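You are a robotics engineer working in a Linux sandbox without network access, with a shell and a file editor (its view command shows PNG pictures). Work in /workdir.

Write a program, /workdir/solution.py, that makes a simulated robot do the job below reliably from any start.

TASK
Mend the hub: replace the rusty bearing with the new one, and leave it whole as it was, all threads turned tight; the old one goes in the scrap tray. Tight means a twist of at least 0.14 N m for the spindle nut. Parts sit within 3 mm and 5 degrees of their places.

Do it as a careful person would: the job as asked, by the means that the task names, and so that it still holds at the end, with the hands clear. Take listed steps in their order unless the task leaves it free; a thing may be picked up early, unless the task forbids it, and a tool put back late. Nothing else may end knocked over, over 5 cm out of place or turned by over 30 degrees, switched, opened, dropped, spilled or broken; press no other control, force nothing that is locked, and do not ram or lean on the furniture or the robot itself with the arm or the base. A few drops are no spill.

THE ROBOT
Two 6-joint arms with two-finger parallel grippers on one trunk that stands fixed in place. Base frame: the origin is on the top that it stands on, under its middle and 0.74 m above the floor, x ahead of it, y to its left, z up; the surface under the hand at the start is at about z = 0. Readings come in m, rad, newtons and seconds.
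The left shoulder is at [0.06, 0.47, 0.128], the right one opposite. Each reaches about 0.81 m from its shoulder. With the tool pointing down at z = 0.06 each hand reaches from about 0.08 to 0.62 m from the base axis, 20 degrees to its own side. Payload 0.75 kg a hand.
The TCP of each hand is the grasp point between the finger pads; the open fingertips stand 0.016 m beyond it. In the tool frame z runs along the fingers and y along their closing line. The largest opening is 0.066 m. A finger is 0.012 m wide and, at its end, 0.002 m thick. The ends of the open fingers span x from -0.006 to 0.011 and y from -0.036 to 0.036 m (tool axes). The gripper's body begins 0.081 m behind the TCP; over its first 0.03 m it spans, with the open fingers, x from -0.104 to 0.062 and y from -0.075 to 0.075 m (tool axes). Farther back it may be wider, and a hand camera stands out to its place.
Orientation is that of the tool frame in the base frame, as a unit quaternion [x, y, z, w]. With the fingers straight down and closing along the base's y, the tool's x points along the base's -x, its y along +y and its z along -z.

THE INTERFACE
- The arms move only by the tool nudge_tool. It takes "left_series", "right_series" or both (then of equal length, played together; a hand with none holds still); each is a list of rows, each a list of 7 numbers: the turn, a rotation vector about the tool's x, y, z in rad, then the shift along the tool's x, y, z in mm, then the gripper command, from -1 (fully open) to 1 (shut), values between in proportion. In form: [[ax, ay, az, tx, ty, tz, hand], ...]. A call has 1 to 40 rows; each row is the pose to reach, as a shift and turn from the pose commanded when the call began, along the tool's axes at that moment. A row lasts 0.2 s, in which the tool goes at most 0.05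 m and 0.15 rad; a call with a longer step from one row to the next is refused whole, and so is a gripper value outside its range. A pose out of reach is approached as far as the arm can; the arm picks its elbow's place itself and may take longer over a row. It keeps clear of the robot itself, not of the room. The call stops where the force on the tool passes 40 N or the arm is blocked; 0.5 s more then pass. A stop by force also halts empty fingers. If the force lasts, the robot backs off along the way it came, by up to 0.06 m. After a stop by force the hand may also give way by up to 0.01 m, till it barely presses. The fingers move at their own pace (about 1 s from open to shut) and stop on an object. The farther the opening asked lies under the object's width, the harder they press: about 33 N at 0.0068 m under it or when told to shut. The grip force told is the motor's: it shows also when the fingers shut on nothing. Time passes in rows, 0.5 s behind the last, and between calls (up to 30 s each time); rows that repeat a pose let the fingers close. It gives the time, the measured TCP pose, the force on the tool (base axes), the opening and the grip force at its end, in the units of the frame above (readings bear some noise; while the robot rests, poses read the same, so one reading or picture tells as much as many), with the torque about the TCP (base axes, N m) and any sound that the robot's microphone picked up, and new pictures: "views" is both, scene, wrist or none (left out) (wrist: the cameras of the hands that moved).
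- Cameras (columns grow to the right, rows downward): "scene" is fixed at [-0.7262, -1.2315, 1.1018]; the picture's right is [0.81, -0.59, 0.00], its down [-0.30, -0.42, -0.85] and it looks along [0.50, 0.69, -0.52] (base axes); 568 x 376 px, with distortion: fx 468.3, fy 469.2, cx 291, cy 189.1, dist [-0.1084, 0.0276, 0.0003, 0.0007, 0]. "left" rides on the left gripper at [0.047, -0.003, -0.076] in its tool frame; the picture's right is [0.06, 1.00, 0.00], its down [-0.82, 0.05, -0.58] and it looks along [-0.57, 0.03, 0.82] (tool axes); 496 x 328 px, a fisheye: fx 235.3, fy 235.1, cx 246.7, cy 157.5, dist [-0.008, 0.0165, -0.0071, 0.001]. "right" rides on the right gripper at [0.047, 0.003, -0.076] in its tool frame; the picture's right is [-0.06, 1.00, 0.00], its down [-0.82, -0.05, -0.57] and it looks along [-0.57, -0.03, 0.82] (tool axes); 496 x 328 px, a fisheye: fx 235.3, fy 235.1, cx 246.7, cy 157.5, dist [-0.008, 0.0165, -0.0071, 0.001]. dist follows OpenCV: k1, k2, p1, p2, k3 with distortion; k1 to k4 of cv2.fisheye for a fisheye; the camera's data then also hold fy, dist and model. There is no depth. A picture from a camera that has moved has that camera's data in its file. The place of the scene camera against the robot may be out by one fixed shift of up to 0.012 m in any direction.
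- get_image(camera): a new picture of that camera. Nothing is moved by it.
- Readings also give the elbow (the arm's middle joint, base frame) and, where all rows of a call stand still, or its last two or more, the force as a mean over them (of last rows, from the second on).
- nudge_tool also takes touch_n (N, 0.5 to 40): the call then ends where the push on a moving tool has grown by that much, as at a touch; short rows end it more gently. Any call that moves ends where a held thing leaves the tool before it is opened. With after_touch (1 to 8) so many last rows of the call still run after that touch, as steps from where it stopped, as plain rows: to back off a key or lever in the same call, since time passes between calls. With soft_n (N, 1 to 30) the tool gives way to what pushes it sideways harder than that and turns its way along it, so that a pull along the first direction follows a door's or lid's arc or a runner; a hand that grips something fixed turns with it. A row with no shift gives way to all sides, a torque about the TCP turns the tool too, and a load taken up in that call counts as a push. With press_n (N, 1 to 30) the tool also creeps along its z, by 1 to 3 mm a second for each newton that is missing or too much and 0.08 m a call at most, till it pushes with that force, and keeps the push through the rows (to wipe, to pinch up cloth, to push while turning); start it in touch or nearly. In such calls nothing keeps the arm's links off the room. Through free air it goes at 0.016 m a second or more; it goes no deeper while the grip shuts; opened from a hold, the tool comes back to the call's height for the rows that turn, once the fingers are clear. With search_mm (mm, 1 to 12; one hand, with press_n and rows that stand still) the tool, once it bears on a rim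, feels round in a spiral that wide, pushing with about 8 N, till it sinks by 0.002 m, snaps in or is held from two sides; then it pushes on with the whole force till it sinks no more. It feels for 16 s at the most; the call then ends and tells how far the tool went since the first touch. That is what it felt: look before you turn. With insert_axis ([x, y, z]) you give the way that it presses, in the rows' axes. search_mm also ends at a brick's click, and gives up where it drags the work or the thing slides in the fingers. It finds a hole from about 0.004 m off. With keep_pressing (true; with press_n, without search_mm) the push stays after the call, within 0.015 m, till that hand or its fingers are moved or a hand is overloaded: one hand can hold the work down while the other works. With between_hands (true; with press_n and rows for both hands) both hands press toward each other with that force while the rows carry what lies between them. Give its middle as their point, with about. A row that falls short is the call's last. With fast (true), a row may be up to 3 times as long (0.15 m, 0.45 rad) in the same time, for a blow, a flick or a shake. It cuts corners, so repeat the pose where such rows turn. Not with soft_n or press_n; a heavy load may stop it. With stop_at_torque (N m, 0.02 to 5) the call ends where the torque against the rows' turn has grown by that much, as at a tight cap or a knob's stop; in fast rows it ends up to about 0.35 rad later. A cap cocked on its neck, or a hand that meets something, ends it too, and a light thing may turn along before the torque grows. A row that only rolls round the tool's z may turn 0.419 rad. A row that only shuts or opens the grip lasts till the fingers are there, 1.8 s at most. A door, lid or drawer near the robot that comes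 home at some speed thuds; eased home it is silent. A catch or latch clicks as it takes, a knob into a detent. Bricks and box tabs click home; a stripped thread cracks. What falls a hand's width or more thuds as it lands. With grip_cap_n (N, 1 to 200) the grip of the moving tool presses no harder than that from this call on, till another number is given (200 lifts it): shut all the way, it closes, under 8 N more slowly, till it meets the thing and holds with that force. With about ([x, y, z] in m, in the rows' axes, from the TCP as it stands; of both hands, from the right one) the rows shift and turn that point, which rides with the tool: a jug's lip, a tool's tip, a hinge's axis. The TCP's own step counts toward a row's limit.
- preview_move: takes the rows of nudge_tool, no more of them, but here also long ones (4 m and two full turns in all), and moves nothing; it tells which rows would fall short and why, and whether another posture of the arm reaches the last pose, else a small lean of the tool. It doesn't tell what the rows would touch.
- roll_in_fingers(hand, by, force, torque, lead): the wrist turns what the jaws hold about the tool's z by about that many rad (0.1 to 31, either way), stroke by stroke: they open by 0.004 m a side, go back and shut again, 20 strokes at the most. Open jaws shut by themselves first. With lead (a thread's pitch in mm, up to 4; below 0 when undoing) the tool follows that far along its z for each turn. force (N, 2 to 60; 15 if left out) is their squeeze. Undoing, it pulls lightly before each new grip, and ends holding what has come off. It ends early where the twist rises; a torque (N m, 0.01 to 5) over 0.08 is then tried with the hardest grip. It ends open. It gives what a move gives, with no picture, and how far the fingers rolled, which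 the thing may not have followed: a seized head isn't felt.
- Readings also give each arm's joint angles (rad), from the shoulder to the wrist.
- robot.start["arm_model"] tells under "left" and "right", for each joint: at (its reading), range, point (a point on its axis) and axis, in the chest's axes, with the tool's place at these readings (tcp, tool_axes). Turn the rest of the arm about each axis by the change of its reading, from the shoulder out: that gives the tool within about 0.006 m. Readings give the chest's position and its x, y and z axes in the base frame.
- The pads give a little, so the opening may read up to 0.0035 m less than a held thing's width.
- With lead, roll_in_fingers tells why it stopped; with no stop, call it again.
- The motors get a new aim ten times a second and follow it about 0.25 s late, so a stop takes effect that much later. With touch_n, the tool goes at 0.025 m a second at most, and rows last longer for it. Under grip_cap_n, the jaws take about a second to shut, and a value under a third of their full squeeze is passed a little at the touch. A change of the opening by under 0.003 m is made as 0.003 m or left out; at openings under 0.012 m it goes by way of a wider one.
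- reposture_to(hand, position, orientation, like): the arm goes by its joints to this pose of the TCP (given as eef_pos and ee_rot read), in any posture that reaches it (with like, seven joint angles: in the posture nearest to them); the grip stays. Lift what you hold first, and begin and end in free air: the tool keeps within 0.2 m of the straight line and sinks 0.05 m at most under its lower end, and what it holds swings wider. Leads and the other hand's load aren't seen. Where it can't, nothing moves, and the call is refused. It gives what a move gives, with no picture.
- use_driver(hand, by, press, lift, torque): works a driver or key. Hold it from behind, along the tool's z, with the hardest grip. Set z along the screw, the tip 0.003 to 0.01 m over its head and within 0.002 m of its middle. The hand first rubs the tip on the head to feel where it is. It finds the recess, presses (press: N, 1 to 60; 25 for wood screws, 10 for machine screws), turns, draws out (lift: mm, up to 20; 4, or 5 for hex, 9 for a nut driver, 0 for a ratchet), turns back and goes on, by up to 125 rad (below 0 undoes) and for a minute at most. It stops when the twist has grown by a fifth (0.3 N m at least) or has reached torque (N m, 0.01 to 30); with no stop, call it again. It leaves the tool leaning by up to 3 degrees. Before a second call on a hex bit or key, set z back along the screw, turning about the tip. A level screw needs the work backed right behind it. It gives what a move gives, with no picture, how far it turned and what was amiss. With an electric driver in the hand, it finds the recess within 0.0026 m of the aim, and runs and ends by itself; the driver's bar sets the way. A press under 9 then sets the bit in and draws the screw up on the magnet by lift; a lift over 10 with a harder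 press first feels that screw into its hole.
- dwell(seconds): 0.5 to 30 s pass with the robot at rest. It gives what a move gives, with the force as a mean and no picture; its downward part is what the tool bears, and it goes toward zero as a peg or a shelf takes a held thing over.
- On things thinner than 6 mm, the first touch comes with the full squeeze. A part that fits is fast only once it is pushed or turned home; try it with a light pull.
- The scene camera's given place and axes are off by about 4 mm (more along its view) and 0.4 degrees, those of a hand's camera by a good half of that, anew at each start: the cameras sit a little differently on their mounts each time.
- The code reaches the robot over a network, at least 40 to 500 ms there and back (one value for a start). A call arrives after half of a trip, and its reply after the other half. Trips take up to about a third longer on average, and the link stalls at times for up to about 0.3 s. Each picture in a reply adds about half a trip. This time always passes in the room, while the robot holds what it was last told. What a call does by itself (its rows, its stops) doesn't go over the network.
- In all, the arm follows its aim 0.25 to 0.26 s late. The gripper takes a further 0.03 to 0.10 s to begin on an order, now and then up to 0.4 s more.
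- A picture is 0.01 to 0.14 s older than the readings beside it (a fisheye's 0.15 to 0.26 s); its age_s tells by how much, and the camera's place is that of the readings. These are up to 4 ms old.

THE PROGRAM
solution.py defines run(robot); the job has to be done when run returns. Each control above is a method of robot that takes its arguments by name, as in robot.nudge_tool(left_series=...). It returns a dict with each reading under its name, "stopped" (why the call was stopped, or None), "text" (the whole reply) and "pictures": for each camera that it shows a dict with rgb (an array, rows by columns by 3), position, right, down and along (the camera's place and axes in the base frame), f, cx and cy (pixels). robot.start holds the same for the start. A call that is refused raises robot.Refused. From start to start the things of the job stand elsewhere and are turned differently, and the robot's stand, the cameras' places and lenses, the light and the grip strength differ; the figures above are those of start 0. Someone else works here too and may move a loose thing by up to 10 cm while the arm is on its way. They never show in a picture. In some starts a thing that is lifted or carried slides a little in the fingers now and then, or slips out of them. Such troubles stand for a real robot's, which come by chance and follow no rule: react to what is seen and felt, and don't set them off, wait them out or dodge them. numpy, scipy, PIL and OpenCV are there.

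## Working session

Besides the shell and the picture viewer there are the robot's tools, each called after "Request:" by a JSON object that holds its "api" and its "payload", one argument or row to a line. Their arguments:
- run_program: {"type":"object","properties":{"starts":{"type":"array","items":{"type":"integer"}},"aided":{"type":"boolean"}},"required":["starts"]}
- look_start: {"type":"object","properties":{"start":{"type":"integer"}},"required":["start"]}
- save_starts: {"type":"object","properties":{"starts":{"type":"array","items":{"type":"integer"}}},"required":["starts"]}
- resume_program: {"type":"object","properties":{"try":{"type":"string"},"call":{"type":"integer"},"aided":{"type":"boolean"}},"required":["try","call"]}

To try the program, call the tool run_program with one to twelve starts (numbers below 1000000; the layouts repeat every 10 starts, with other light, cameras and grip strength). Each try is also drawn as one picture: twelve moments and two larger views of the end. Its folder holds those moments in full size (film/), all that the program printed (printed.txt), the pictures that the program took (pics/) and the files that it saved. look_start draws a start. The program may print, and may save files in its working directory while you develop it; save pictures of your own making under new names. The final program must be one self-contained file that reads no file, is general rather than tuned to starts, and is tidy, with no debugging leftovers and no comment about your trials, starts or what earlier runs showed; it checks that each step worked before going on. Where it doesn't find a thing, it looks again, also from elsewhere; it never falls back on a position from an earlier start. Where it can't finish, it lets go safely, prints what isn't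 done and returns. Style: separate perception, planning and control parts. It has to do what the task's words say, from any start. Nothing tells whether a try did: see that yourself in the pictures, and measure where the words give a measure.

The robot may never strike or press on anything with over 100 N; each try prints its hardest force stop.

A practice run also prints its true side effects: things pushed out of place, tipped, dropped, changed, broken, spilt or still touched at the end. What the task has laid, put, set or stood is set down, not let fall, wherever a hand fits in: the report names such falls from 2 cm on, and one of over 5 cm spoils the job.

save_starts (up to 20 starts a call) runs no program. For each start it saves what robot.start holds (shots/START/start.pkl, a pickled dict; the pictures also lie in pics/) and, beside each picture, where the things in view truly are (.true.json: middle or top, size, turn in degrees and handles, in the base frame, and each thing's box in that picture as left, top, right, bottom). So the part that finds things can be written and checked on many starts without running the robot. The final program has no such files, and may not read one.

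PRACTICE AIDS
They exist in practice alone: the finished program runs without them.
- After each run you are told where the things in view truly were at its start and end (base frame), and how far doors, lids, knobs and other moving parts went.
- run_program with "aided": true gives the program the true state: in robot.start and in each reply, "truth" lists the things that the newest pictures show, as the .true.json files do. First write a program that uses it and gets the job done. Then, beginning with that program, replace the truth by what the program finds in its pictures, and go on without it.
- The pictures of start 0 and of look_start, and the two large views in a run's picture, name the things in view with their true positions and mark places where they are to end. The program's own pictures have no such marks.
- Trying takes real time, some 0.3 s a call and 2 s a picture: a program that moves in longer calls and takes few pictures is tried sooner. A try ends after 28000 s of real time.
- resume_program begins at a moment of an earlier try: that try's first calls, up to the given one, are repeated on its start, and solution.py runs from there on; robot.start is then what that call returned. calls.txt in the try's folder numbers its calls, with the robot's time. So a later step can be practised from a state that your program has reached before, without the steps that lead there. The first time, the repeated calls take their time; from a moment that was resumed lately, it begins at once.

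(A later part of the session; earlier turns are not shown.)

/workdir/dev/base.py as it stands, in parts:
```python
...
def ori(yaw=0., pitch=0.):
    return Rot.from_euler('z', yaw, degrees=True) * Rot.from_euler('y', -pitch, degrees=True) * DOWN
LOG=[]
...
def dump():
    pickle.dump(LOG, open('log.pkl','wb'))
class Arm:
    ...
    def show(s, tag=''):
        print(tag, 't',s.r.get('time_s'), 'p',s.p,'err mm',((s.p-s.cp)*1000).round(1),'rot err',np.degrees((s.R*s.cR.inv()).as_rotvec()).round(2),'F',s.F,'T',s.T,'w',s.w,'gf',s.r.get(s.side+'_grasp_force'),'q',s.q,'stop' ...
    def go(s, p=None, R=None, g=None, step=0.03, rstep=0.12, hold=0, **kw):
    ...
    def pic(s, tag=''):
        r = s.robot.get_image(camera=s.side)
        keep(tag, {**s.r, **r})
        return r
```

```bash
cd /workdir; ls -R runs/003_start0; cat runs/003_start0/printed.txt | head -8; cat runs/003_start0/calls.txt | cut -c1-200
```

```text
runs/003_start0:
calls.txt
film
film.png
log.pkl
pics
printed.txt
solution.py

runs/003_start0/film:
00_0s.png
01_0s.png
02_6s.png
03_6s.png
04_11s.png
05_11s.png
06_18s.png
07_18s.png
08_24s.png
09_24s.png
10_26s.png
11_26s.png

runs/003_start0/pics:
000_left.json
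000_left.png
000_right.json
000_right.png
000_scene.json
000_scene.png
003_left.json
003_left.png
006_left.json
006_left.png
008_left.json
008_left.png
010_left.json
010_left.png
013_left.json
013_left.png
015_left.json
015_left.png
018_left.json
018_left.png
020_left.json
020_left.png
023_left.json
023_left.png
025_left.json
025_left.png
[{'name': 'new bearing', 'centre': [0.151, -0.19, 0.008], 'size': [0.045, 0.045, 0.016], 'yaw': 143.0, 'tilt': 0, 'foot_top_z': [0.0, 0.016]}, {'name': 'four-stud hub', 'centre': [0.14, 0.05, 0.076], 'size': [0.126, 0.126, 0.072], 'yaw': -90.0, 'tilt': 0, 'foot_top_z': [0.04, 0.112]}, {'name': 'red grease cap', 'centre': [0.14, 0.05, 0.125], 'size': [0.051, 0.051, 0.035], 'yaw': -90.0, 'tilt': 0, 'foot_top_z': [0.107, 0.142]}, {'name': 'scrap tray', 'top': [0.054, 0.26, 0.004], 'size': [0.128, 0.098], 'yaw': -103.0}, {'name': 'hub leaflet', 'centre': [0.447, 0.123, 0.133], 'size': [0.42, 0.193, 0.265], 'yaw': -99.0, 'tilt': 0, 'foot_top_z': [0.0, 0.265]}, {'name': 'scrap tray', 'centre': [0.054, 0.26, 0.014], 'size': [0.14, 0.11, 0.028], 'yaw': -103.0, 'tilt': 0, 'foot_top_z': [0.0, 0.028]}]
 t 1.5 p [0.2035 0.2458 0.296 ] err mm [ 3.5 -4.2 -4. ] rot err [0.46 0.23 0.  ] F [ 6.4 -8.6  5.2] T [-0.32 -0.13 -0.03] w 0.066 gf 0.0 q [ 1.004 -0.278  0.     1.637 -0.002  1.792  1.002] stop None
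 t 3.8 p [0.1998 0.1526 0.2844] err mm [-0.2  2.6  4.4] rot err [-0.34 -0.55 -0.1 ] F [ 1.1 -0.5  6. ] T [0.34 0.14 0.12] w 0.066 gf 0.0 q [ 1.44  -0.182  0.     1.677 -0.508  1.487  1.285] stop None
 t 6.4 p [0.2697 0.246  0.2576] err mm [-0.3 -4.  -2.4] rot err [0.59 0.41 0.17] F [  0.9 -10.1   4.9] T [0.2  0.17 0.31] w 0.066 gf 0.0 q [ 1.236 -0.471  0.     2.117 -0.735  1.187  1.255] stop None
 t 8.8 p [0.2596 0.1513 0.2605] err mm [-0.4  1.3  0.5] rot err [ 0.02 -0.06 -0.05] F [-0.1  9.8 -5.5] T [-0.29  0.12 -0.22] w 0.066 gf 0.1 q [ 1.372 -0.182  0.     1.861 -0.777  1.243  1.391] stop None
 t 11.2 p [0.2482 0.0518 0.2586] err mm [-1.8  1.8 -1.4] rot err [-0.09 -0.41  0.16] F [ 0.4 12.9 -6. ] T [-0.27 -0.02 -0.22] w 0.066 gf 0.1 q [ 1.45   0.136  0.     1.494 -0.78   1.333  1.417] stop None
 t 13.4 p [0.2485 0.0512 0.1948] err mm [-1.5  1.2  4.8] rot err [-0.46 -0.38  0.14] F [-1.1 -1.5  5.8] T [0.27 0.04 0.26] w 0.066 gf 0.0 q [ 1.45   0.169  0.     1.665 -0.829  1.187  1.576] stop None
 t 15.8 p [0.2588 0.1476 0.1827] err mm [-1.2 -2.4 -7.3] rot err [1.09 0.01 0.39] F [  1.4 -12.2   0.5] T [0.23 0.07 0.34] w 0.066 gf 0.0 q [ 1.379 -0.098  0.     2.037 -0.855  1.086  1.592] stop None
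1 1.5 s nudge_tool
2 3.8 s nudge_tool
3 4.0 s get_image
4 6.4 s nudge_tool
5 6.6 s get_image
6 8.8 s nudge_tool
7 9.1 s get_image
8 11.2 s nudge_tool
9 11.4 s get_image
10 13.4 s nudge_tool
11 13.7 s get_image
12 15.8 s nudge_tool
13 16.1 s get_image
14 18.2 s nudge_tool
15 18.5 s get_image
16 21.4 s nudge_tool
17 21.7 s get_image
18 24.0 s nudge_tool
19 24.3 s get_image
20 25.6 s nudge_tool
21 25.9 s get_image
```

View /workdir/runs/003_start0/film.png

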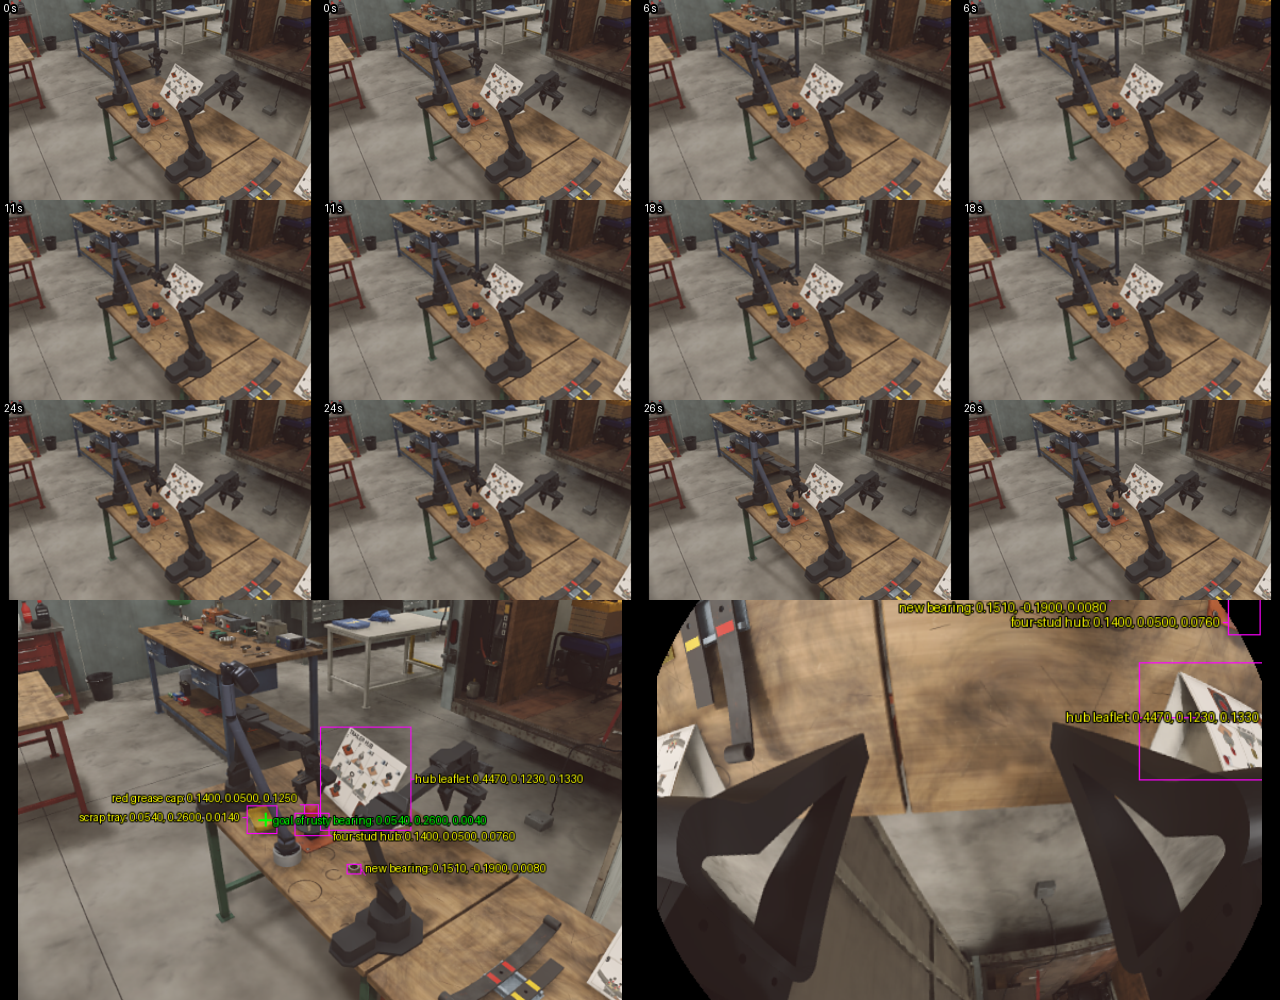

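```bash
cd /workdir; cat > dev/mont.py <<'EOF'
import sys, cv2, numpy as np, os
def mont(files, out, cols=3, scale=1., rot=False, crop=None):
    ims=[]
    for f in files:
        im=cv2.imread(f) if isinstance(f,str) else f
        if crop: im=im[crop[1]:crop[3],crop[0]:crop[2]]
        if rot: im=im[::-1,::-1]
        im=cv2.resize(im,None,fx=scale,fy=scale,interpolation=cv2.INTER_CUBIC)
        if isinstance(f,str): cv2.putText(im,os.path.basename(f)[:-4],(3,14),0,0.5,(0,255,255),1)
        ims.append(im)
    h=max(i.shape[0] for i in ims); w=max(i.shape[1] for i in ims)
    ims=[cv2.copyMakeBorder(i,0,h-i.shape[0],0,w-i.shape[1],0) for i in ims]
    while len(ims)%cols: ims.append(ims[0]*0)
    cv2.imwrite(out,np.vstack([np.hstack(ims[i:i+cols]) for i in range(0,len(ims),cols)]))
if __name__=='__main__':
    import argparse
    a=argparse.ArgumentParser(); a.add_argument('files',nargs='+'); a.add_argument('-o',default='/workdir/tmp/m.png'); a.add_argument('-c',type=int,default=3); a.add_argument('-s',type=float,default=1); a.add_argument('-r',action='store_true'); a.add_argument('--crop',type=int,nargs=4)
    a=a.parse_args(); mont(a.files,a.o,a.c,a.s,a.r,a.crop)
EOF
cd runs/003_start0/pics; python3 /workdir/dev/mont.py 003_left.png 006_left.png 008_left.png 010_left.png 013_left.png 015_left.png -r -c 2 -s 1.6 -o /workdir/tmp/m.png;  python3 /workdir/dev/mont.py 020_left.png 023_left.png 025_left.png 018_left.png -c 2 -s 1.6 -o /workdir/tmp/m2.png
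```

```text
(no output)
```

View /workdir/tmp/m.png

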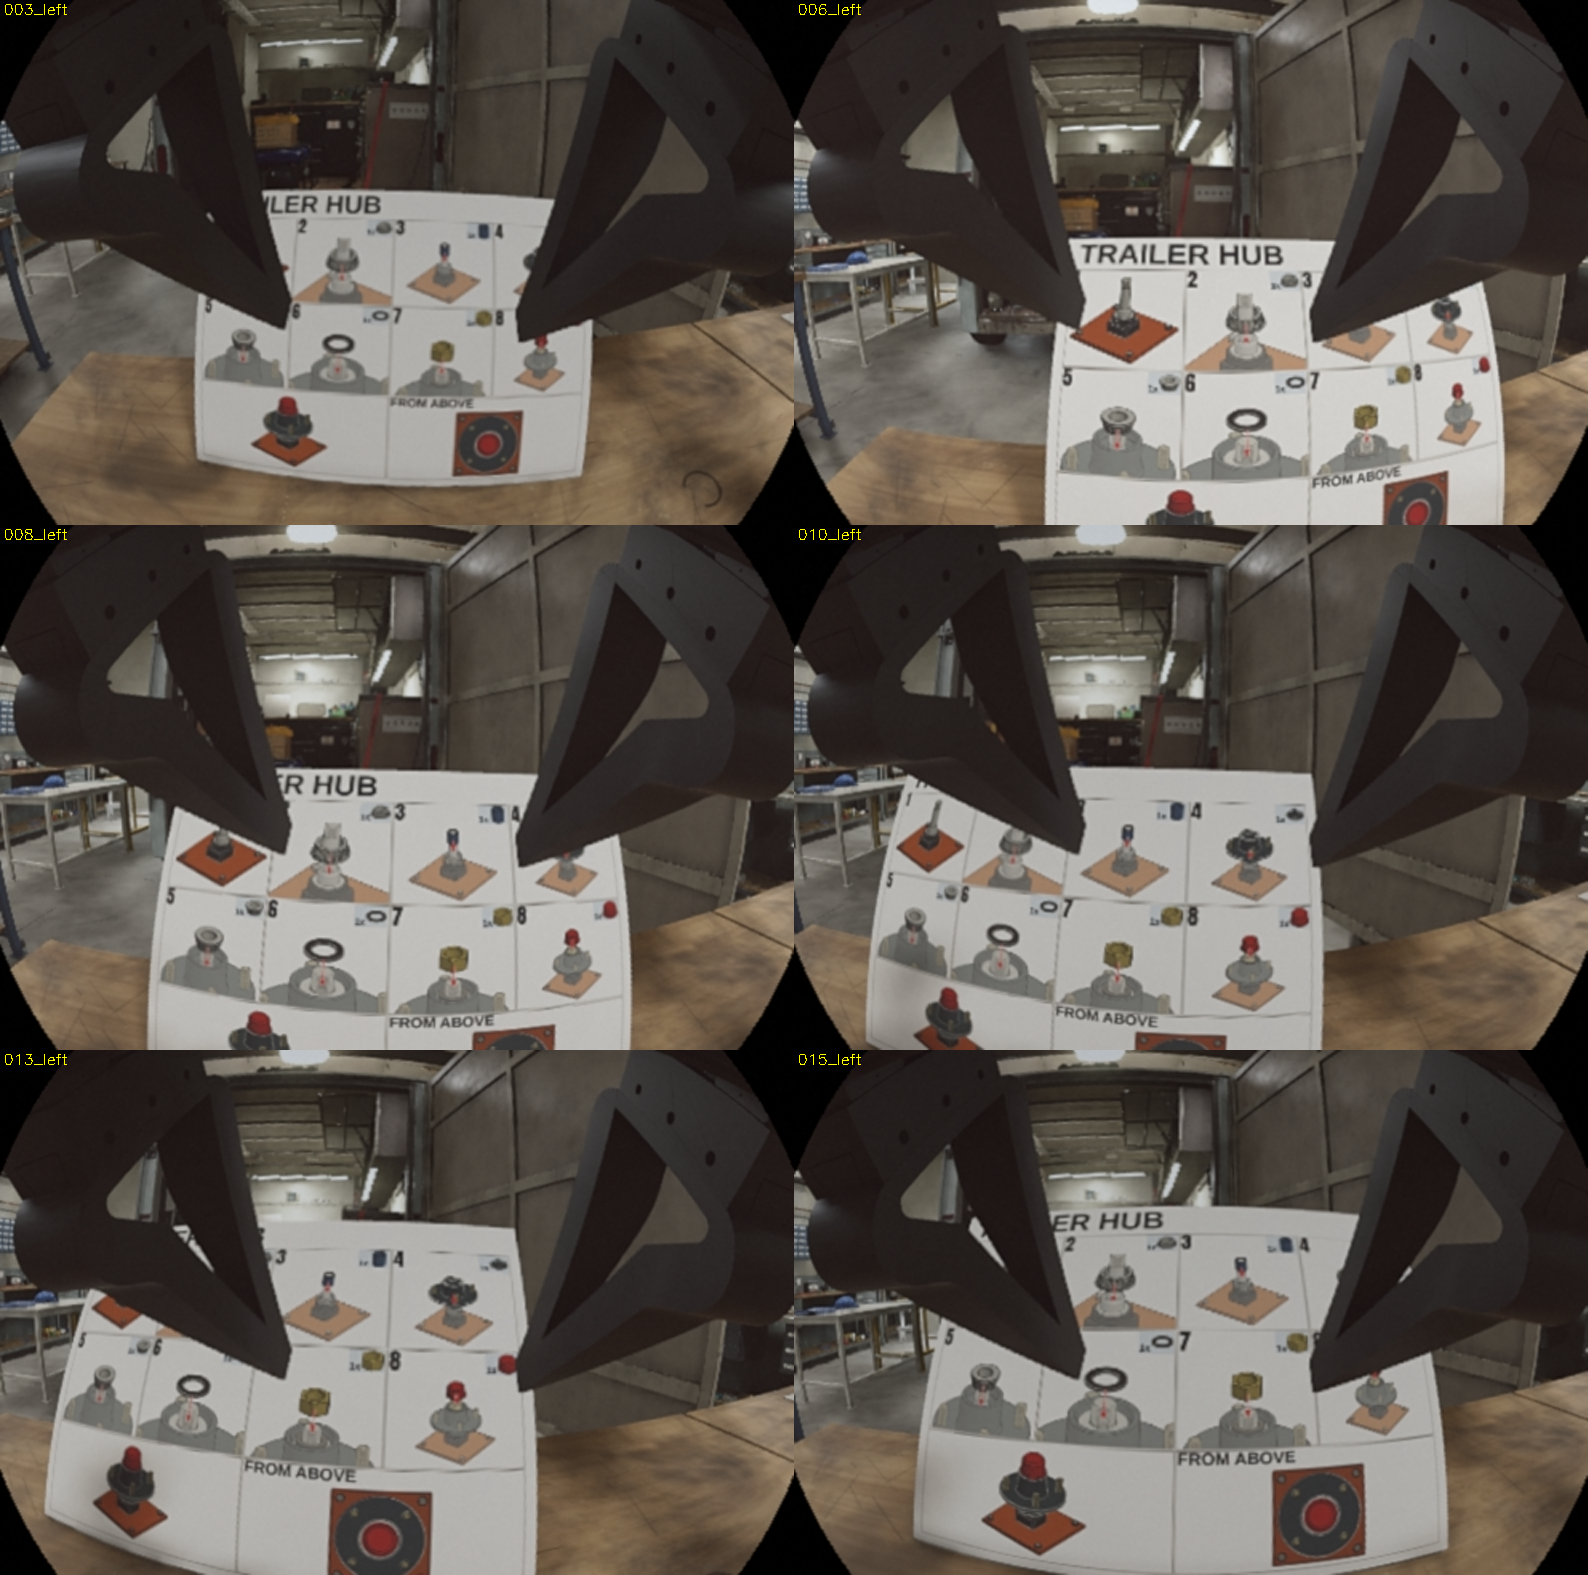

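View /workdir/tmp/m2.png

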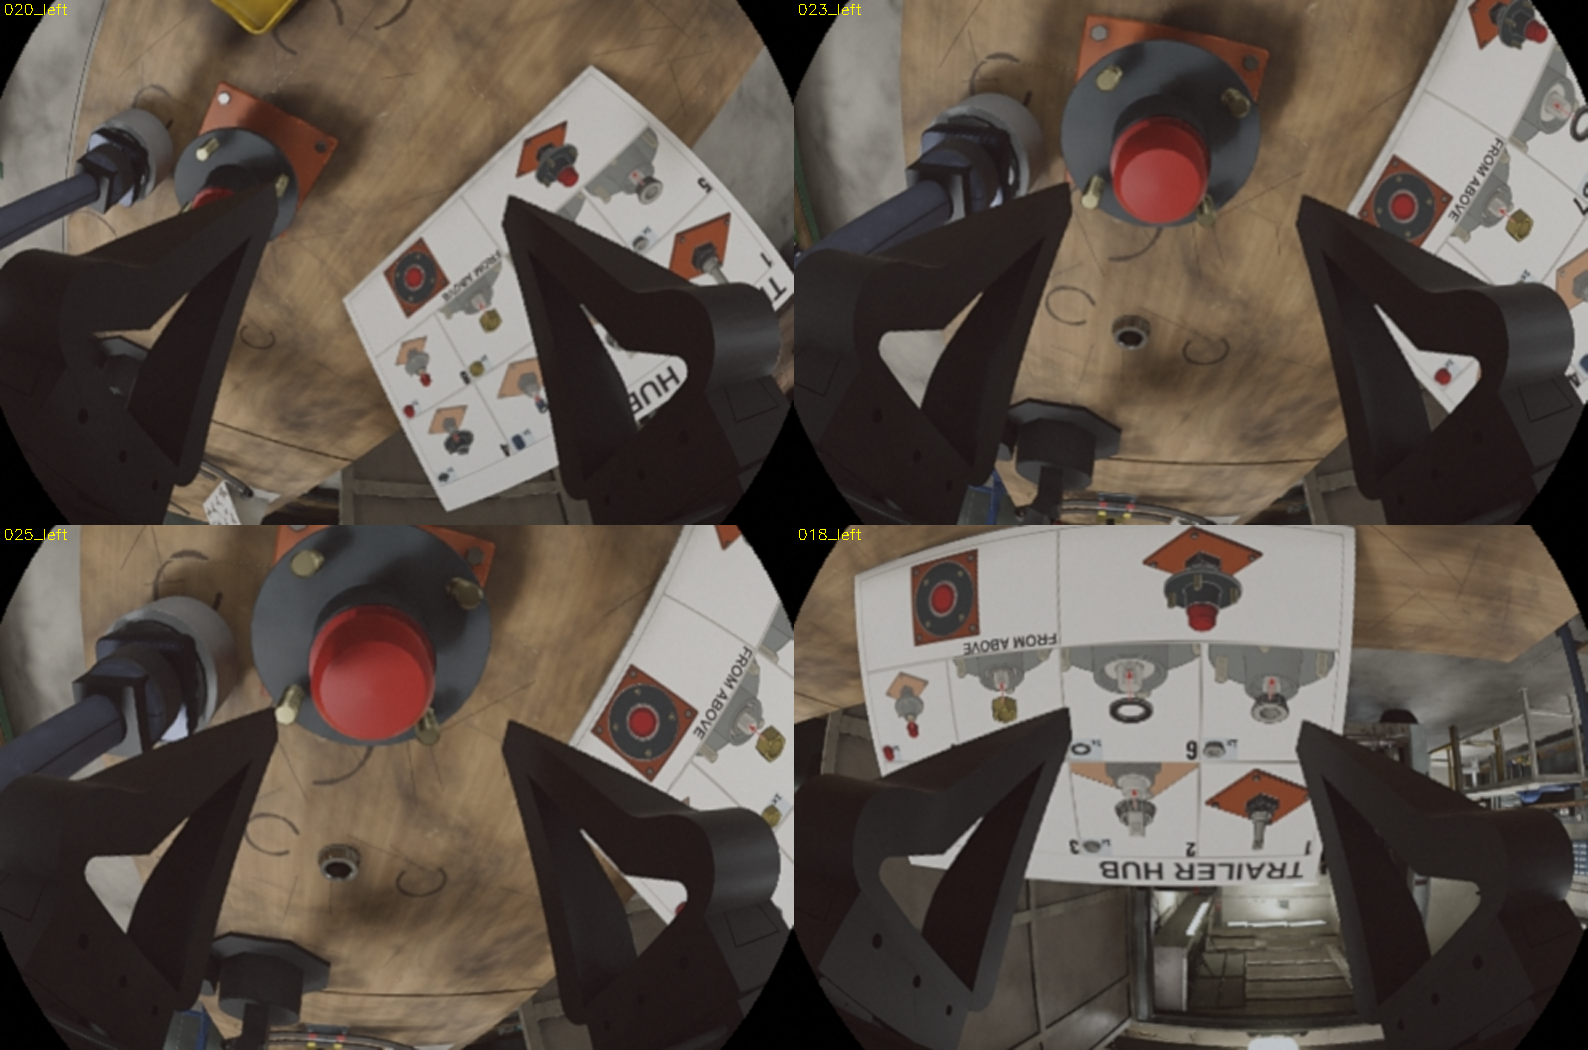

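```bash
cd /workdir; cat > dev/camlib.py <<'EOF'
import numpy as np, cv2, pickle
from scipy.spatial.transform import Rotation as Rot
np.set_printoptions(precision=4, suppress=True, linewidth=200)
class Cam:
    def __init__(s, pic):
        s.p=np.array(pic['position'],float); M=np.array([pic['right'],pic['down'],pic['along']],float).T
        s.R=Rot.from_matrix(M).as_matrix(); s.f=np.array([pic['f'],pic.get('fy',pic['f'])]); s.c=np.array([pic['cx'],pic['cy']]); s.k=np.array(pic['dist']); s.model=pic['model']; s.rgb=pic.get('rgb')
    def moved(s, x):
        import copy; c=copy.copy(s); c.p=s.p+x[:3]; c.R=Rot.from_rotvec(x[3:6]).as_matrix()@s.R; return c
    def proj(s,P):
        Q=(np.asarray(P,float)-s.p)@s.R
        if s.model=='fisheye':
            r=np.hypot(Q[...,0],Q[...,1])+1e-12; t=np.arctan2(r,Q[...,2]); t2=t*t
            td=t*(1+t2*(s.k[0]+t2*(s.k[1]+t2*(s.k[2]+t2*s.k[3]))))
            return Q[...,:2]*(td/r)[...,None]*s.f+s.c
        x=Q[...,0]/Q[...,2]; y=Q[...,1]/Q[...,2]; r2=x*x+y*y; k=s.k
        g=1+r2*(k[0]+r2*(k[1]+r2*k[4]))
        return np.stack([x*g+2*k[2]*x*y+k[3]*(r2+2*x*x), y*g+k[2]*(r2+2*y*y)+2*k[3]*x*y],-1)*s.f+s.c
    def ray(s,uv):
        d=(np.asarray(uv,float)-s.c)/s.f; td=np.linalg.norm(d,axis=-1)+1e-12; t=td.copy()
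        if s.model=='fisheye':
            for _ in range(8):
                t2=t*t; t=td/(1+t2*(s.k[0]+t2*(s.k[1]+t2*(s.k[2]+t2*s.k[3]))))
            v=np.concatenate([d*(np.sin(t)/td)[...,None],np.cos(t)[...,None]],-1)
        else:
            for _ in range(8):
                t2=t*t; t=td/(1+t2*(s.k[0]+t2*s.k[1]))
            v=np.concatenate([d*(t/td)[...,None],np.ones_like(t)[...,None]],-1); v/=np.linalg.norm(v,axis=-1,keepdims=True)
        return v@s.R.T
    def onz(s,uv,z):
        v=s.ray(uv); return s.p+v*((z-s.p[2])/v[...,2])[...,None]
def circle(c,r,z,n=90):
    a=np.linspace(0,2*np.pi,n,endpoint=False); return np.stack([c[0]+r*np.cos(a),c[1]+r*np.sin(a),z+0*a],-1)
def big(rgb,S=3,gamma=1.):
    im=(255*(rgb[:,:,::-1]/255.)**gamma).astype(np.uint8)
    return cv2.resize(im,None,fx=S,fy=S,interpolation=cv2.INTER_CUBIC)
def dots(im,uv,S=3,col=(0,255,0),r=1):
    for u in np.asarray(uv).reshape(-1,2):
        if np.all(np.abs(u)<5000): cv2.circle(im,(int(round((u[0]+.5)*S-.5)),int(round((u[1]+.5)*S-.5))),r,col,-1)
EOF
python3 -c "
import sys; sys.path.insert(0,'dev')
from camlib import *
L=pickle.load(open('runs/003_start0/log.pkl','rb'))
print(L[-1][1]['truth']); print(L[-1][1]['taken'])
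ims=[]
for t,r in L[-2:]:
    c=Cam(r['pictures']['left']); im=big(c.rgb,2)
    for rr,z in [(0.063,0.07),(0.0255,0.112),(0.02,0.142)]: dots(im,c.proj(circle((.14,.05),rr,z)),2)
    dots(im,c.proj(circle((.151,-.19),.0225,0)),2)
    ims.append(im)
cv2.imwrite('tmp/m.png',np.hstack(ims))
"
```

```text
[{'name': 'new bearing', 'centre': [0.151, -0.19, 0.008], 'size': [0.045, 0.045, 0.016], 'yaw': 143.0, 'tilt': 0, 'foot_top_z': [0.0, 0.016]}, {'name': 'four-stud hub', 'centre': [0.14, 0.05, 0.076], 'size': [0.126, 0.126, 0.072], 'yaw': -90.0, 'tilt': 0, 'foot_top_z': [0.04, 0.112]}, {'name': 'red grease cap', 'centre': [0.14, 0.05, 0.125], 'size': [0.051, 0.051, 0.035], 'yaw': -90.0, 'tilt': 0, 'foot_top_z': [0.107, 0.142]}, {'name': 'scrap tray', 'top': [0.054, 0.26, 0.004], 'size': [0.128, 0.098], 'yaw': -103.0}, {'name': 'scrap tray', 'centre': [0.054, 0.26, 0.014], 'size': [0.14, 0.11, 0.028], 'yaw': -103.0, 'tilt': 0, 'foot_top_z': [0.0, 0.028]}, {'name': 'hub leaflet', 'centre': [0.447, 0.123, 0.133], 'size': [0.42, 0.193, 0.265], 'yaw': -99.0, 'tilt': 0, 'foot_top_z': [0.0, 0.265]}]
```

View /workdir/tmp/m.png

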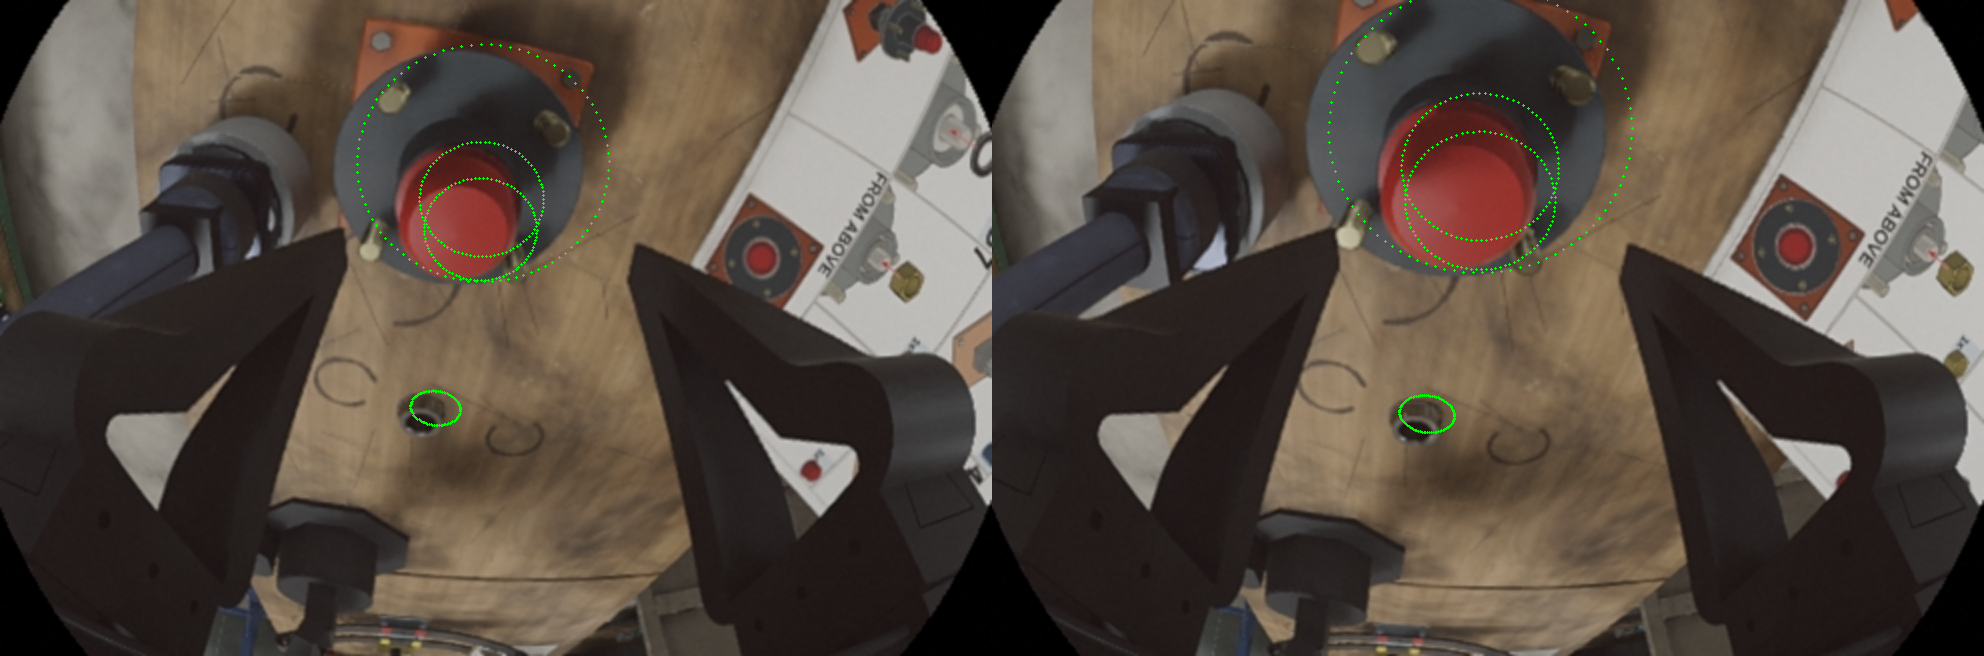

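```bash
cd /workdir; cat > dev/e2.py <<'EOF'
def run(robot):
    L = Arm(robot,'left'); R = Arm(robot,'right')
    L.go([0.2,0.2,0.3], ori(-60,0))
    R.go([0.17,-0.25,0.25], ori(75,10))
    R.go([0.15,-0.06,0.12], ori(85,40),hold=2); R.show('R'); R.pic()
    R.go([0.15,-0.05,0.075], ori(85,50),hold=2); R.show('R'); R.pic()
    R.go([0.15,-0.07,0.13], ori(85,45),hold=2); R.show('R')
    L.go([0.134,0.05,0.2], ori(-80,0),hold=2); L.show()
    L.go([0.134,0.05,0.165],hold=2); L.show(); L.pic(); R.pic()
    L.go([0.134,0.05,0.13],step=0.01,hold=2); L.show(); L.pic(); R.pic()
    dump()
EOF
cat dev/base.py dev/e2.py > solution.py
```

```text
(no output)
```

Request:
{"api": "run_program", "payload": {
  "starts": [0],
  "aided": true
}}

```text
start 0: the program ran to its end; ended at 20 s after 14 calls; force stops 0; side effects: none; picture: runs/004_start0/film.png
truly, at the start (base frame, m): new bearing middle [0.151, -0.19, 0.008], turned 143.0 degrees; four-stud hub middle [0.14, 0.05, 0.076], turned -90.0 degrees; red grease cap middle [0.14, 0.05, 0.125], turned -90.0 degrees; scrap tray top [0.054, 0.26, 0.004], turned -103.0 degrees; hub leaflet middle [0.447, 0.123, 0.133], turned -99.0 degrees; scrap tray middle [0.054, 0.26, 0.014], turned -103.0 degrees
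truly, at the end (base frame, m): new bearing middle [0.151, -0.19, 0.008], turned 143.0 degrees; four-stud hub middle [0.14, 0.05, 0.076], turned -90.0 degrees; red grease cap middle [0.14, 0.05, 0.125], turned -90.0 degrees; scrap tray top [0.054, 0.26, 0.004], turned -103.0 degrees; scrap tray middle [0.054, 0.26, 0.014], turned -103.0 degrees; hub leaflet middle [0.447, 0.123, 0.133], turned -99.0 degrees
R t 8.2 p [ 0.1512 -0.0623  0.1188] err mm [ 1.2 -2.3 -1.2] rot err [-0.39 -0.65 -0.51] F [-0.2 -0.9  5.2] T [-0.25  0.04  0.09] w 0.066 gf 0.1 q [ 1.304 -0.075  0.     2.204  0.302  0.34  -0.426] stop None
R t 10.2 p [ 0.1501 -0.0535  0.095 ] err mm [ 0.1 -3.5 20. ] rot err [-3.93 -0.39  0.26] F [-0.2  0.   3.2] T [ 0.01 -0.05  0.01] w 0.066 gf 0.1 q [ 1.299 -0.012  0.     2.292  1.087  0.145 -1.229] stop None
R t 12.3 p [ 0.1494 -0.0742  0.1334] err mm [-0.6 -4.2  3.4] rot err [-6.48  0.31  0.27] F [ 0.   1.7 -8.7] T [ 0.23 -0.06 -0.07] w 0.066 gf 0.2 q [ 1.29  -0.133  0.     2.203  0.29   0.426 -0.422] stop None
 t 15.0 p [0.135  0.0528 0.1999] err mm [ 1.   2.8 -0.1] rot err [ 0.45 -0.53  0.23] F [-2.2 13.4 -4. ] T [0.23 0.02 0.01] w 0.066 gf 0.2 q [ 1.398  0.225  0.     1.37  -0.01   1.553  0.005] stop None
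 t 16.5 p [0.1366 0.0472 0.1844] err mm [ 2.6 -2.8 19.4] rot err [-2.89 -1.31  0.55] F [-0.2  1.2 20.6] T [-2.61 -0.22 -0.04] w 0.066 gf 0.1 q [ 1.396  0.208  0.     1.447 -0.012  1.435  0.01 ] stop None
 t 19.4 p [0.138  0.0465 0.1608] err mm [ 4.  -3.5 30.8] rot err [-4.44 -1.36  0.8 ] F [-0.2 11.8 24.8] T [-4.25 -0.36 -0.08] w 0.066 gf 0.0 q [ 1.395  0.204  0.     1.534 -0.012  1.325  0.014] stop None
```

```bash
cd /workdir; cd $(ls -d runs/*/ | tail -1); cat calls.txt | tail -1; python3 /workdir/dev/mont.py $(ls pics/*.png | grep -v 000_) -c 3 -s 1.3
```

```text
14 20.1 s get_image
```

View /workdir/tmp/m.png

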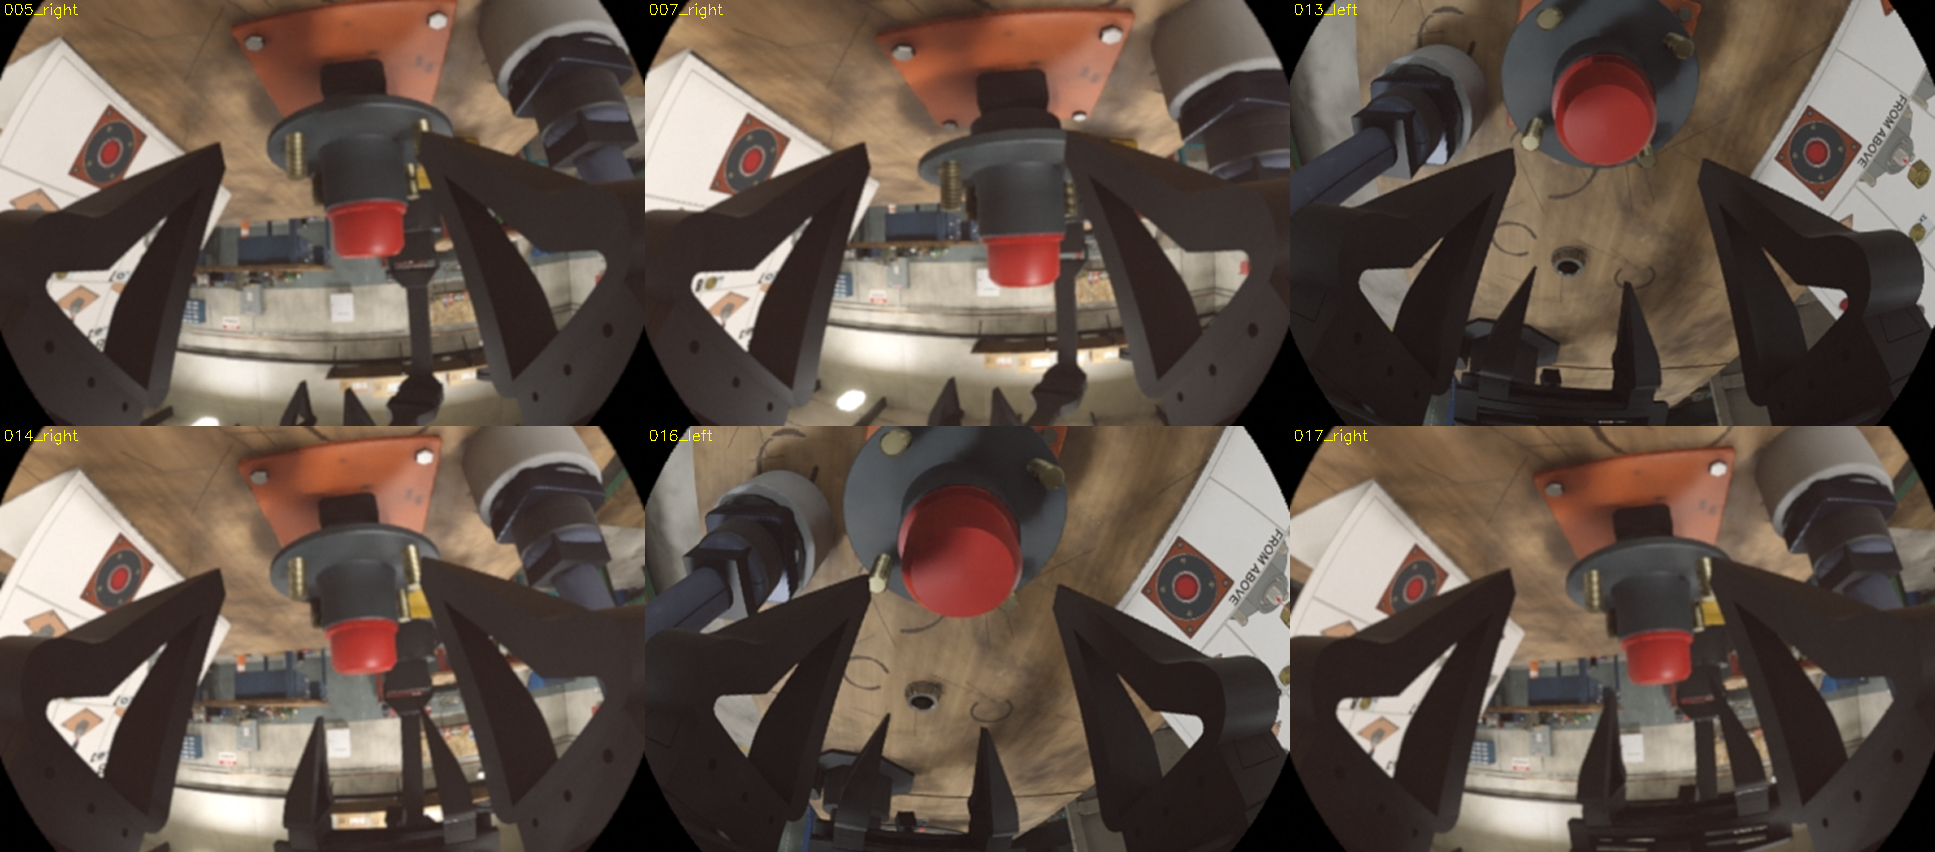

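```bash
cd /workdir; cat > dev/e2.py <<'EOF'
def run(robot):
    L = Arm(robot,'left'); R = Arm(robot,'right')
    L.go([0.2,0.2,0.3], ori(-60,0))
    R.go([0.2,-0.28,0.2], ori(85,30))
    R.go([0.16,-0.16,0.09], ori(90,35),hold=2); R.show('R')
    L.go([0.134,0.05,0.2], ori(-80,0),hold=2); L.show()
    L.go([0.134,0.05,0.165],hold=2); L.show(); L.pic()
    L.go([0.134,0.05,0.13],step=0.01,hold=2); L.show(); L.pic(); R.pic()
    L.go(g=1.,hold=5); L.show('shut'); L.pic()
    for z in (0.14,0.15,0.16,0.18):
        r=L.go([0.134,0.05,z],step=0.004,hold=1); L.show('pull'); print([l for l in r['text'].split('\n') if not l.startswith(('left','right','chest','time'))])
    L.pic(); R.pic()
    print(LOG[-1][1]['truth'])
    dump()
EOF
cat dev/base.py dev/e2.py > solution.py
```

```text
(no output)
```

Request:
{"api": "run_program", "payload": {
  "starts": [0],
  "aided": true
}}

```text
start 0: the program ran to its end; ended at 26 s after 17 calls; force stops 0; side effects: hub cap is still touched; picture: runs/005_start0/film.png
truly, at the start (base frame, m): new bearing middle [0.151, -0.19, 0.008], turned 143.0 degrees; four-stud hub middle [0.14, 0.05, 0.076], turned -90.0 degrees; red grease cap middle [0.14, 0.05, 0.125], turned -90.0 degrees; scrap tray top [0.054, 0.26, 0.004], turned -103.0 degrees; hub leaflet middle [0.447, 0.123, 0.133], turned -99.0 degrees; scrap tray middle [0.054, 0.26, 0.014], turned -103.0 degrees
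truly, at the end (base frame, m): new bearing middle [0.151, -0.19, 0.008], turned 143.0 degrees; four-stud hub middle [0.14, 0.05, 0.076], turned -91.0 degrees; spindle nut middle [0.14, 0.05, 0.118], turned -90.0 degrees; red grease cap middle [0.138, 0.051, 0.156], turned -91.0 degrees; scrap tray top [0.054, 0.26, 0.004], turned -103.0 degrees; scrap tray middle [0.054, 0.26, 0.014], turned -103.0 degrees; hub leaflet middle [0.447, 0.123, 0.133], turned -99.0 degrees
.0 q [ 1.4    0.236  0.     1.36  -0.01   1.559  0.009] stop None
 t 12.4 p [0.1345 0.0492 0.1686] err mm [ 0.5 -0.8  3.6] rot err [-0.1  -0.66  0.23] F [ 0.1 -2.3  5.5] T [0.36 0.02 0.06] w 0.066 gf 0.0 q [ 1.401  0.239  0.     1.456 -0.01   1.443  0.009] stop None
 t 14.8 p [0.1343 0.0495 0.1347] err mm [ 0.3 -0.5  4.7] rot err [-0.19 -0.59  0.14] F [-0.3 -1.6  5.7] T [0.36 0.04 0.07] w 0.066 gf 0.1 q [ 1.401  0.258  0.     1.543 -0.01   1.337  0.007] stop None
shut t 18.1 p [0.1361 0.0497 0.1337] err mm [ 2.1 -0.3  3.7] rot err [-0.27 -0.67  0.23] F [-0.7  7.2  2.5] T [-0.34  0.17  0.01] w 0.0432 gf 32.0 q [ 1.396  0.257  0.     1.548 -0.012  1.33   0.005] stop None
pull t 20.1 p [0.1359 0.0513 0.1338] err mm [ 1.9  1.3 -6.2] rot err [ 0.85 -0.41  0.23] F [ -0.4  10.4 -11.5] T [-0.51  0.01  0.01] w 0.0432 gf 32.6 q [ 1.396  0.265  0.     1.536 -0.012  1.353  0.005] stop None
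[]
pull t 21.7 p [0.1355 0.052  0.1394] err mm [  1.5   2.  -10.6] rot err [ 1.51 -0.52  0.07] F [-0.9  5.9 -6.1] T [-0.36 -0.06 -0.05] w 0.0432 gf 32.5 q [ 1.398  0.265  0.     1.517 -0.014  1.384  0.005] stop None
['heard: pop']
pull t 23.3 p [0.1354 0.0518 0.1464] err mm [  1.4   1.8 -13.6] rot err [ 1.83 -0.49  0.07] F [-0.4  2.9 -8. ] T [-0.35 -0.1   0.  ] w 0.0432 gf 32.1 q [ 1.398  0.265  0.     1.494 -0.014  1.414  0.005] stop None
[]
pull t 25.3 p [0.1353 0.0505 0.164 ] err mm [  1.3   0.5 -16. ] rot err [ 2.16 -0.46  0.07] F [ 0.3  0.8 -7.3] T [-0.35 -0.11 -0.06] w 0.0432 gf 32.4 q [ 1.4    0.264  0.     1.435 -0.014  1.478  0.005] stop None
[]
[{'name': 'new bearing', 'centre': [0.151, -0.19, 0.008], 'size': [0.045, 0.045, 0.016], 'yaw': 143.0, 'tilt': 0, 'foot_top_z': [0.0, 0.016]}, {'name': 'four-stud hub', 'centre': [0.14, 0.05, 0.076], 'size': [0.126, 0.126, 0.072], 'yaw': -91.0, 'tilt': 0, 'foot_top_z': [0.04, 0.112]}, {'name': 'spindle nut', 'centre': [0.14, 0.05, 0.118], 'size': [0.029, 0.033, 0.016], 'yaw': -90.0, 'tilt': 0, 'foot_top_z': [0.11, 0.126]}, {'name': 'red grease cap', 'centre': [0.138, 0.051, 0.156], 'size': [0.051, 0.051, 0.035], 'yaw': -91.0, 'tilt': 2, 'foot_top_z': [0.137, 0.174]}, {'name': 'scrap tray', 'top': [0.054, 0.26, 0.004], 'size': [0.128, 0.098], 'yaw': -103.0}, {'name': 'scrap tray', 'centre': [0.054, 0.26, 0.014], 'size': [0.14, 0.11, 0.028], 'yaw': -103.0, 'tilt': 0, 'foot_top_z': [0.0, 0.028]}, {'name': 'hub leaflet', 'centre': [0.447, 0.123, 0.133], 'size': [0.42, 0.193, 0.265], 'yaw': -99.0, 'tilt': 0, 'foot_top_z': [0.0, 0.265]}]
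```

```bash
cd /workdir; cd $(ls -d runs/*/ | tail -1); cat calls.txt | tail -1; cut -c1-230 printed.txt; python3 /workdir/dev/mont.py $(ls pics/*.png | grep -v 000_) -c 3 -s 1.1
```

```text
17 26.1 s get_image
R t 8.2 p [ 0.1625 -0.161   0.0916] err mm [ 2.5 -1.   1.6] rot err [-0.1  -0.59 -0.27] F [-0.1 -1.5  5.5] T [-0.17  0.11  0.15] w 0.066 gf 0.1 q [ 1.094 -0.271  0.     2.475  0.616  0.456 -0.969] stop None
 t 10.8 p [0.1345 0.0509 0.1993] err mm [ 0.5  0.9 -0.7] rot err [ 0.69 -0.43  0.3 ] F [-0.8  5.5 -0.7] T [0.37 0.05 0.05] w 0.066 gf 0.0 q [ 1.4    0.236  0.     1.36  -0.01   1.559  0.009] stop None
 t 12.4 p [0.1345 0.0492 0.1686] err mm [ 0.5 -0.8  3.6] rot err [-0.1  -0.66  0.23] F [ 0.1 -2.3  5.5] T [0.36 0.02 0.06] w 0.066 gf 0.0 q [ 1.401  0.239  0.     1.456 -0.01   1.443  0.009] stop None
 t 14.8 p [0.1343 0.0495 0.1347] err mm [ 0.3 -0.5  4.7] rot err [-0.19 -0.59  0.14] F [-0.3 -1.6  5.7] T [0.36 0.04 0.07] w 0.066 gf 0.1 q [ 1.401  0.258  0.     1.543 -0.01   1.337  0.007] stop None
shut t 18.1 p [0.1361 0.0497 0.1337] err mm [ 2.1 -0.3  3.7] rot err [-0.27 -0.67  0.23] F [-0.7  7.2  2.5] T [-0.34  0.17  0.01] w 0.0432 gf 32.0 q [ 1.396  0.257  0.     1.548 -0.012  1.33   0.005] stop None
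pull t 20.1 p [0.1359 0.0513 0.1338] err mm [ 1.9  1.3 -6.2] rot err [ 0.85 -0.41  0.23] F [ -0.4  10.4 -11.5] T [-0.51  0.01  0.01] w 0.0432 gf 32.6 q [ 1.396  0.265  0.     1.536 -0.012  1.353  0.005] stop None
[]
pull t 21.7 p [0.1355 0.052  0.1394] err mm [  1.5   2.  -10.6] rot err [ 1.51 -0.52  0.07] F [-0.9  5.9 -6.1] T [-0.36 -0.06 -0.05] w 0.0432 gf 32.5 q [ 1.398  0.265  0.     1.517 -0.014  1.384  0.005] stop None
['heard: pop']
pull t 23.3 p [0.1354 0.0518 0.1464] err mm [  1.4   1.8 -13.6] rot err [ 1.83 -0.49  0.07] F [-0.4  2.9 -8. ] T [-0.35 -0.1   0.  ] w 0.0432 gf 32.1 q [ 1.398  0.265  0.     1.494 -0.014  1.414  0.005] stop None
[]
pull t 25.3 p [0.1353 0.0505 0.164 ] err mm [  1.3   0.5 -16. ] rot err [ 2.16 -0.46  0.07] F [ 0.3  0.8 -7.3] T [-0.35 -0.11 -0.06] w 0.0432 gf 32.4 q [ 1.4    0.264  0.     1.435 -0.014  1.478  0.005] stop None
[]
[{'name': 'new bearing', 'centre': [0.151, -0.19, 0.008], 'size': [0.045, 0.045, 0.016], 'yaw': 143.0, 'tilt': 0, 'foot_top_z': [0.0, 0.016]}, {'name': 'four-stud hub', 'centre': [0.14, 0.05, 0.076], 'size': [0.126, 0.126, 0.072],
```

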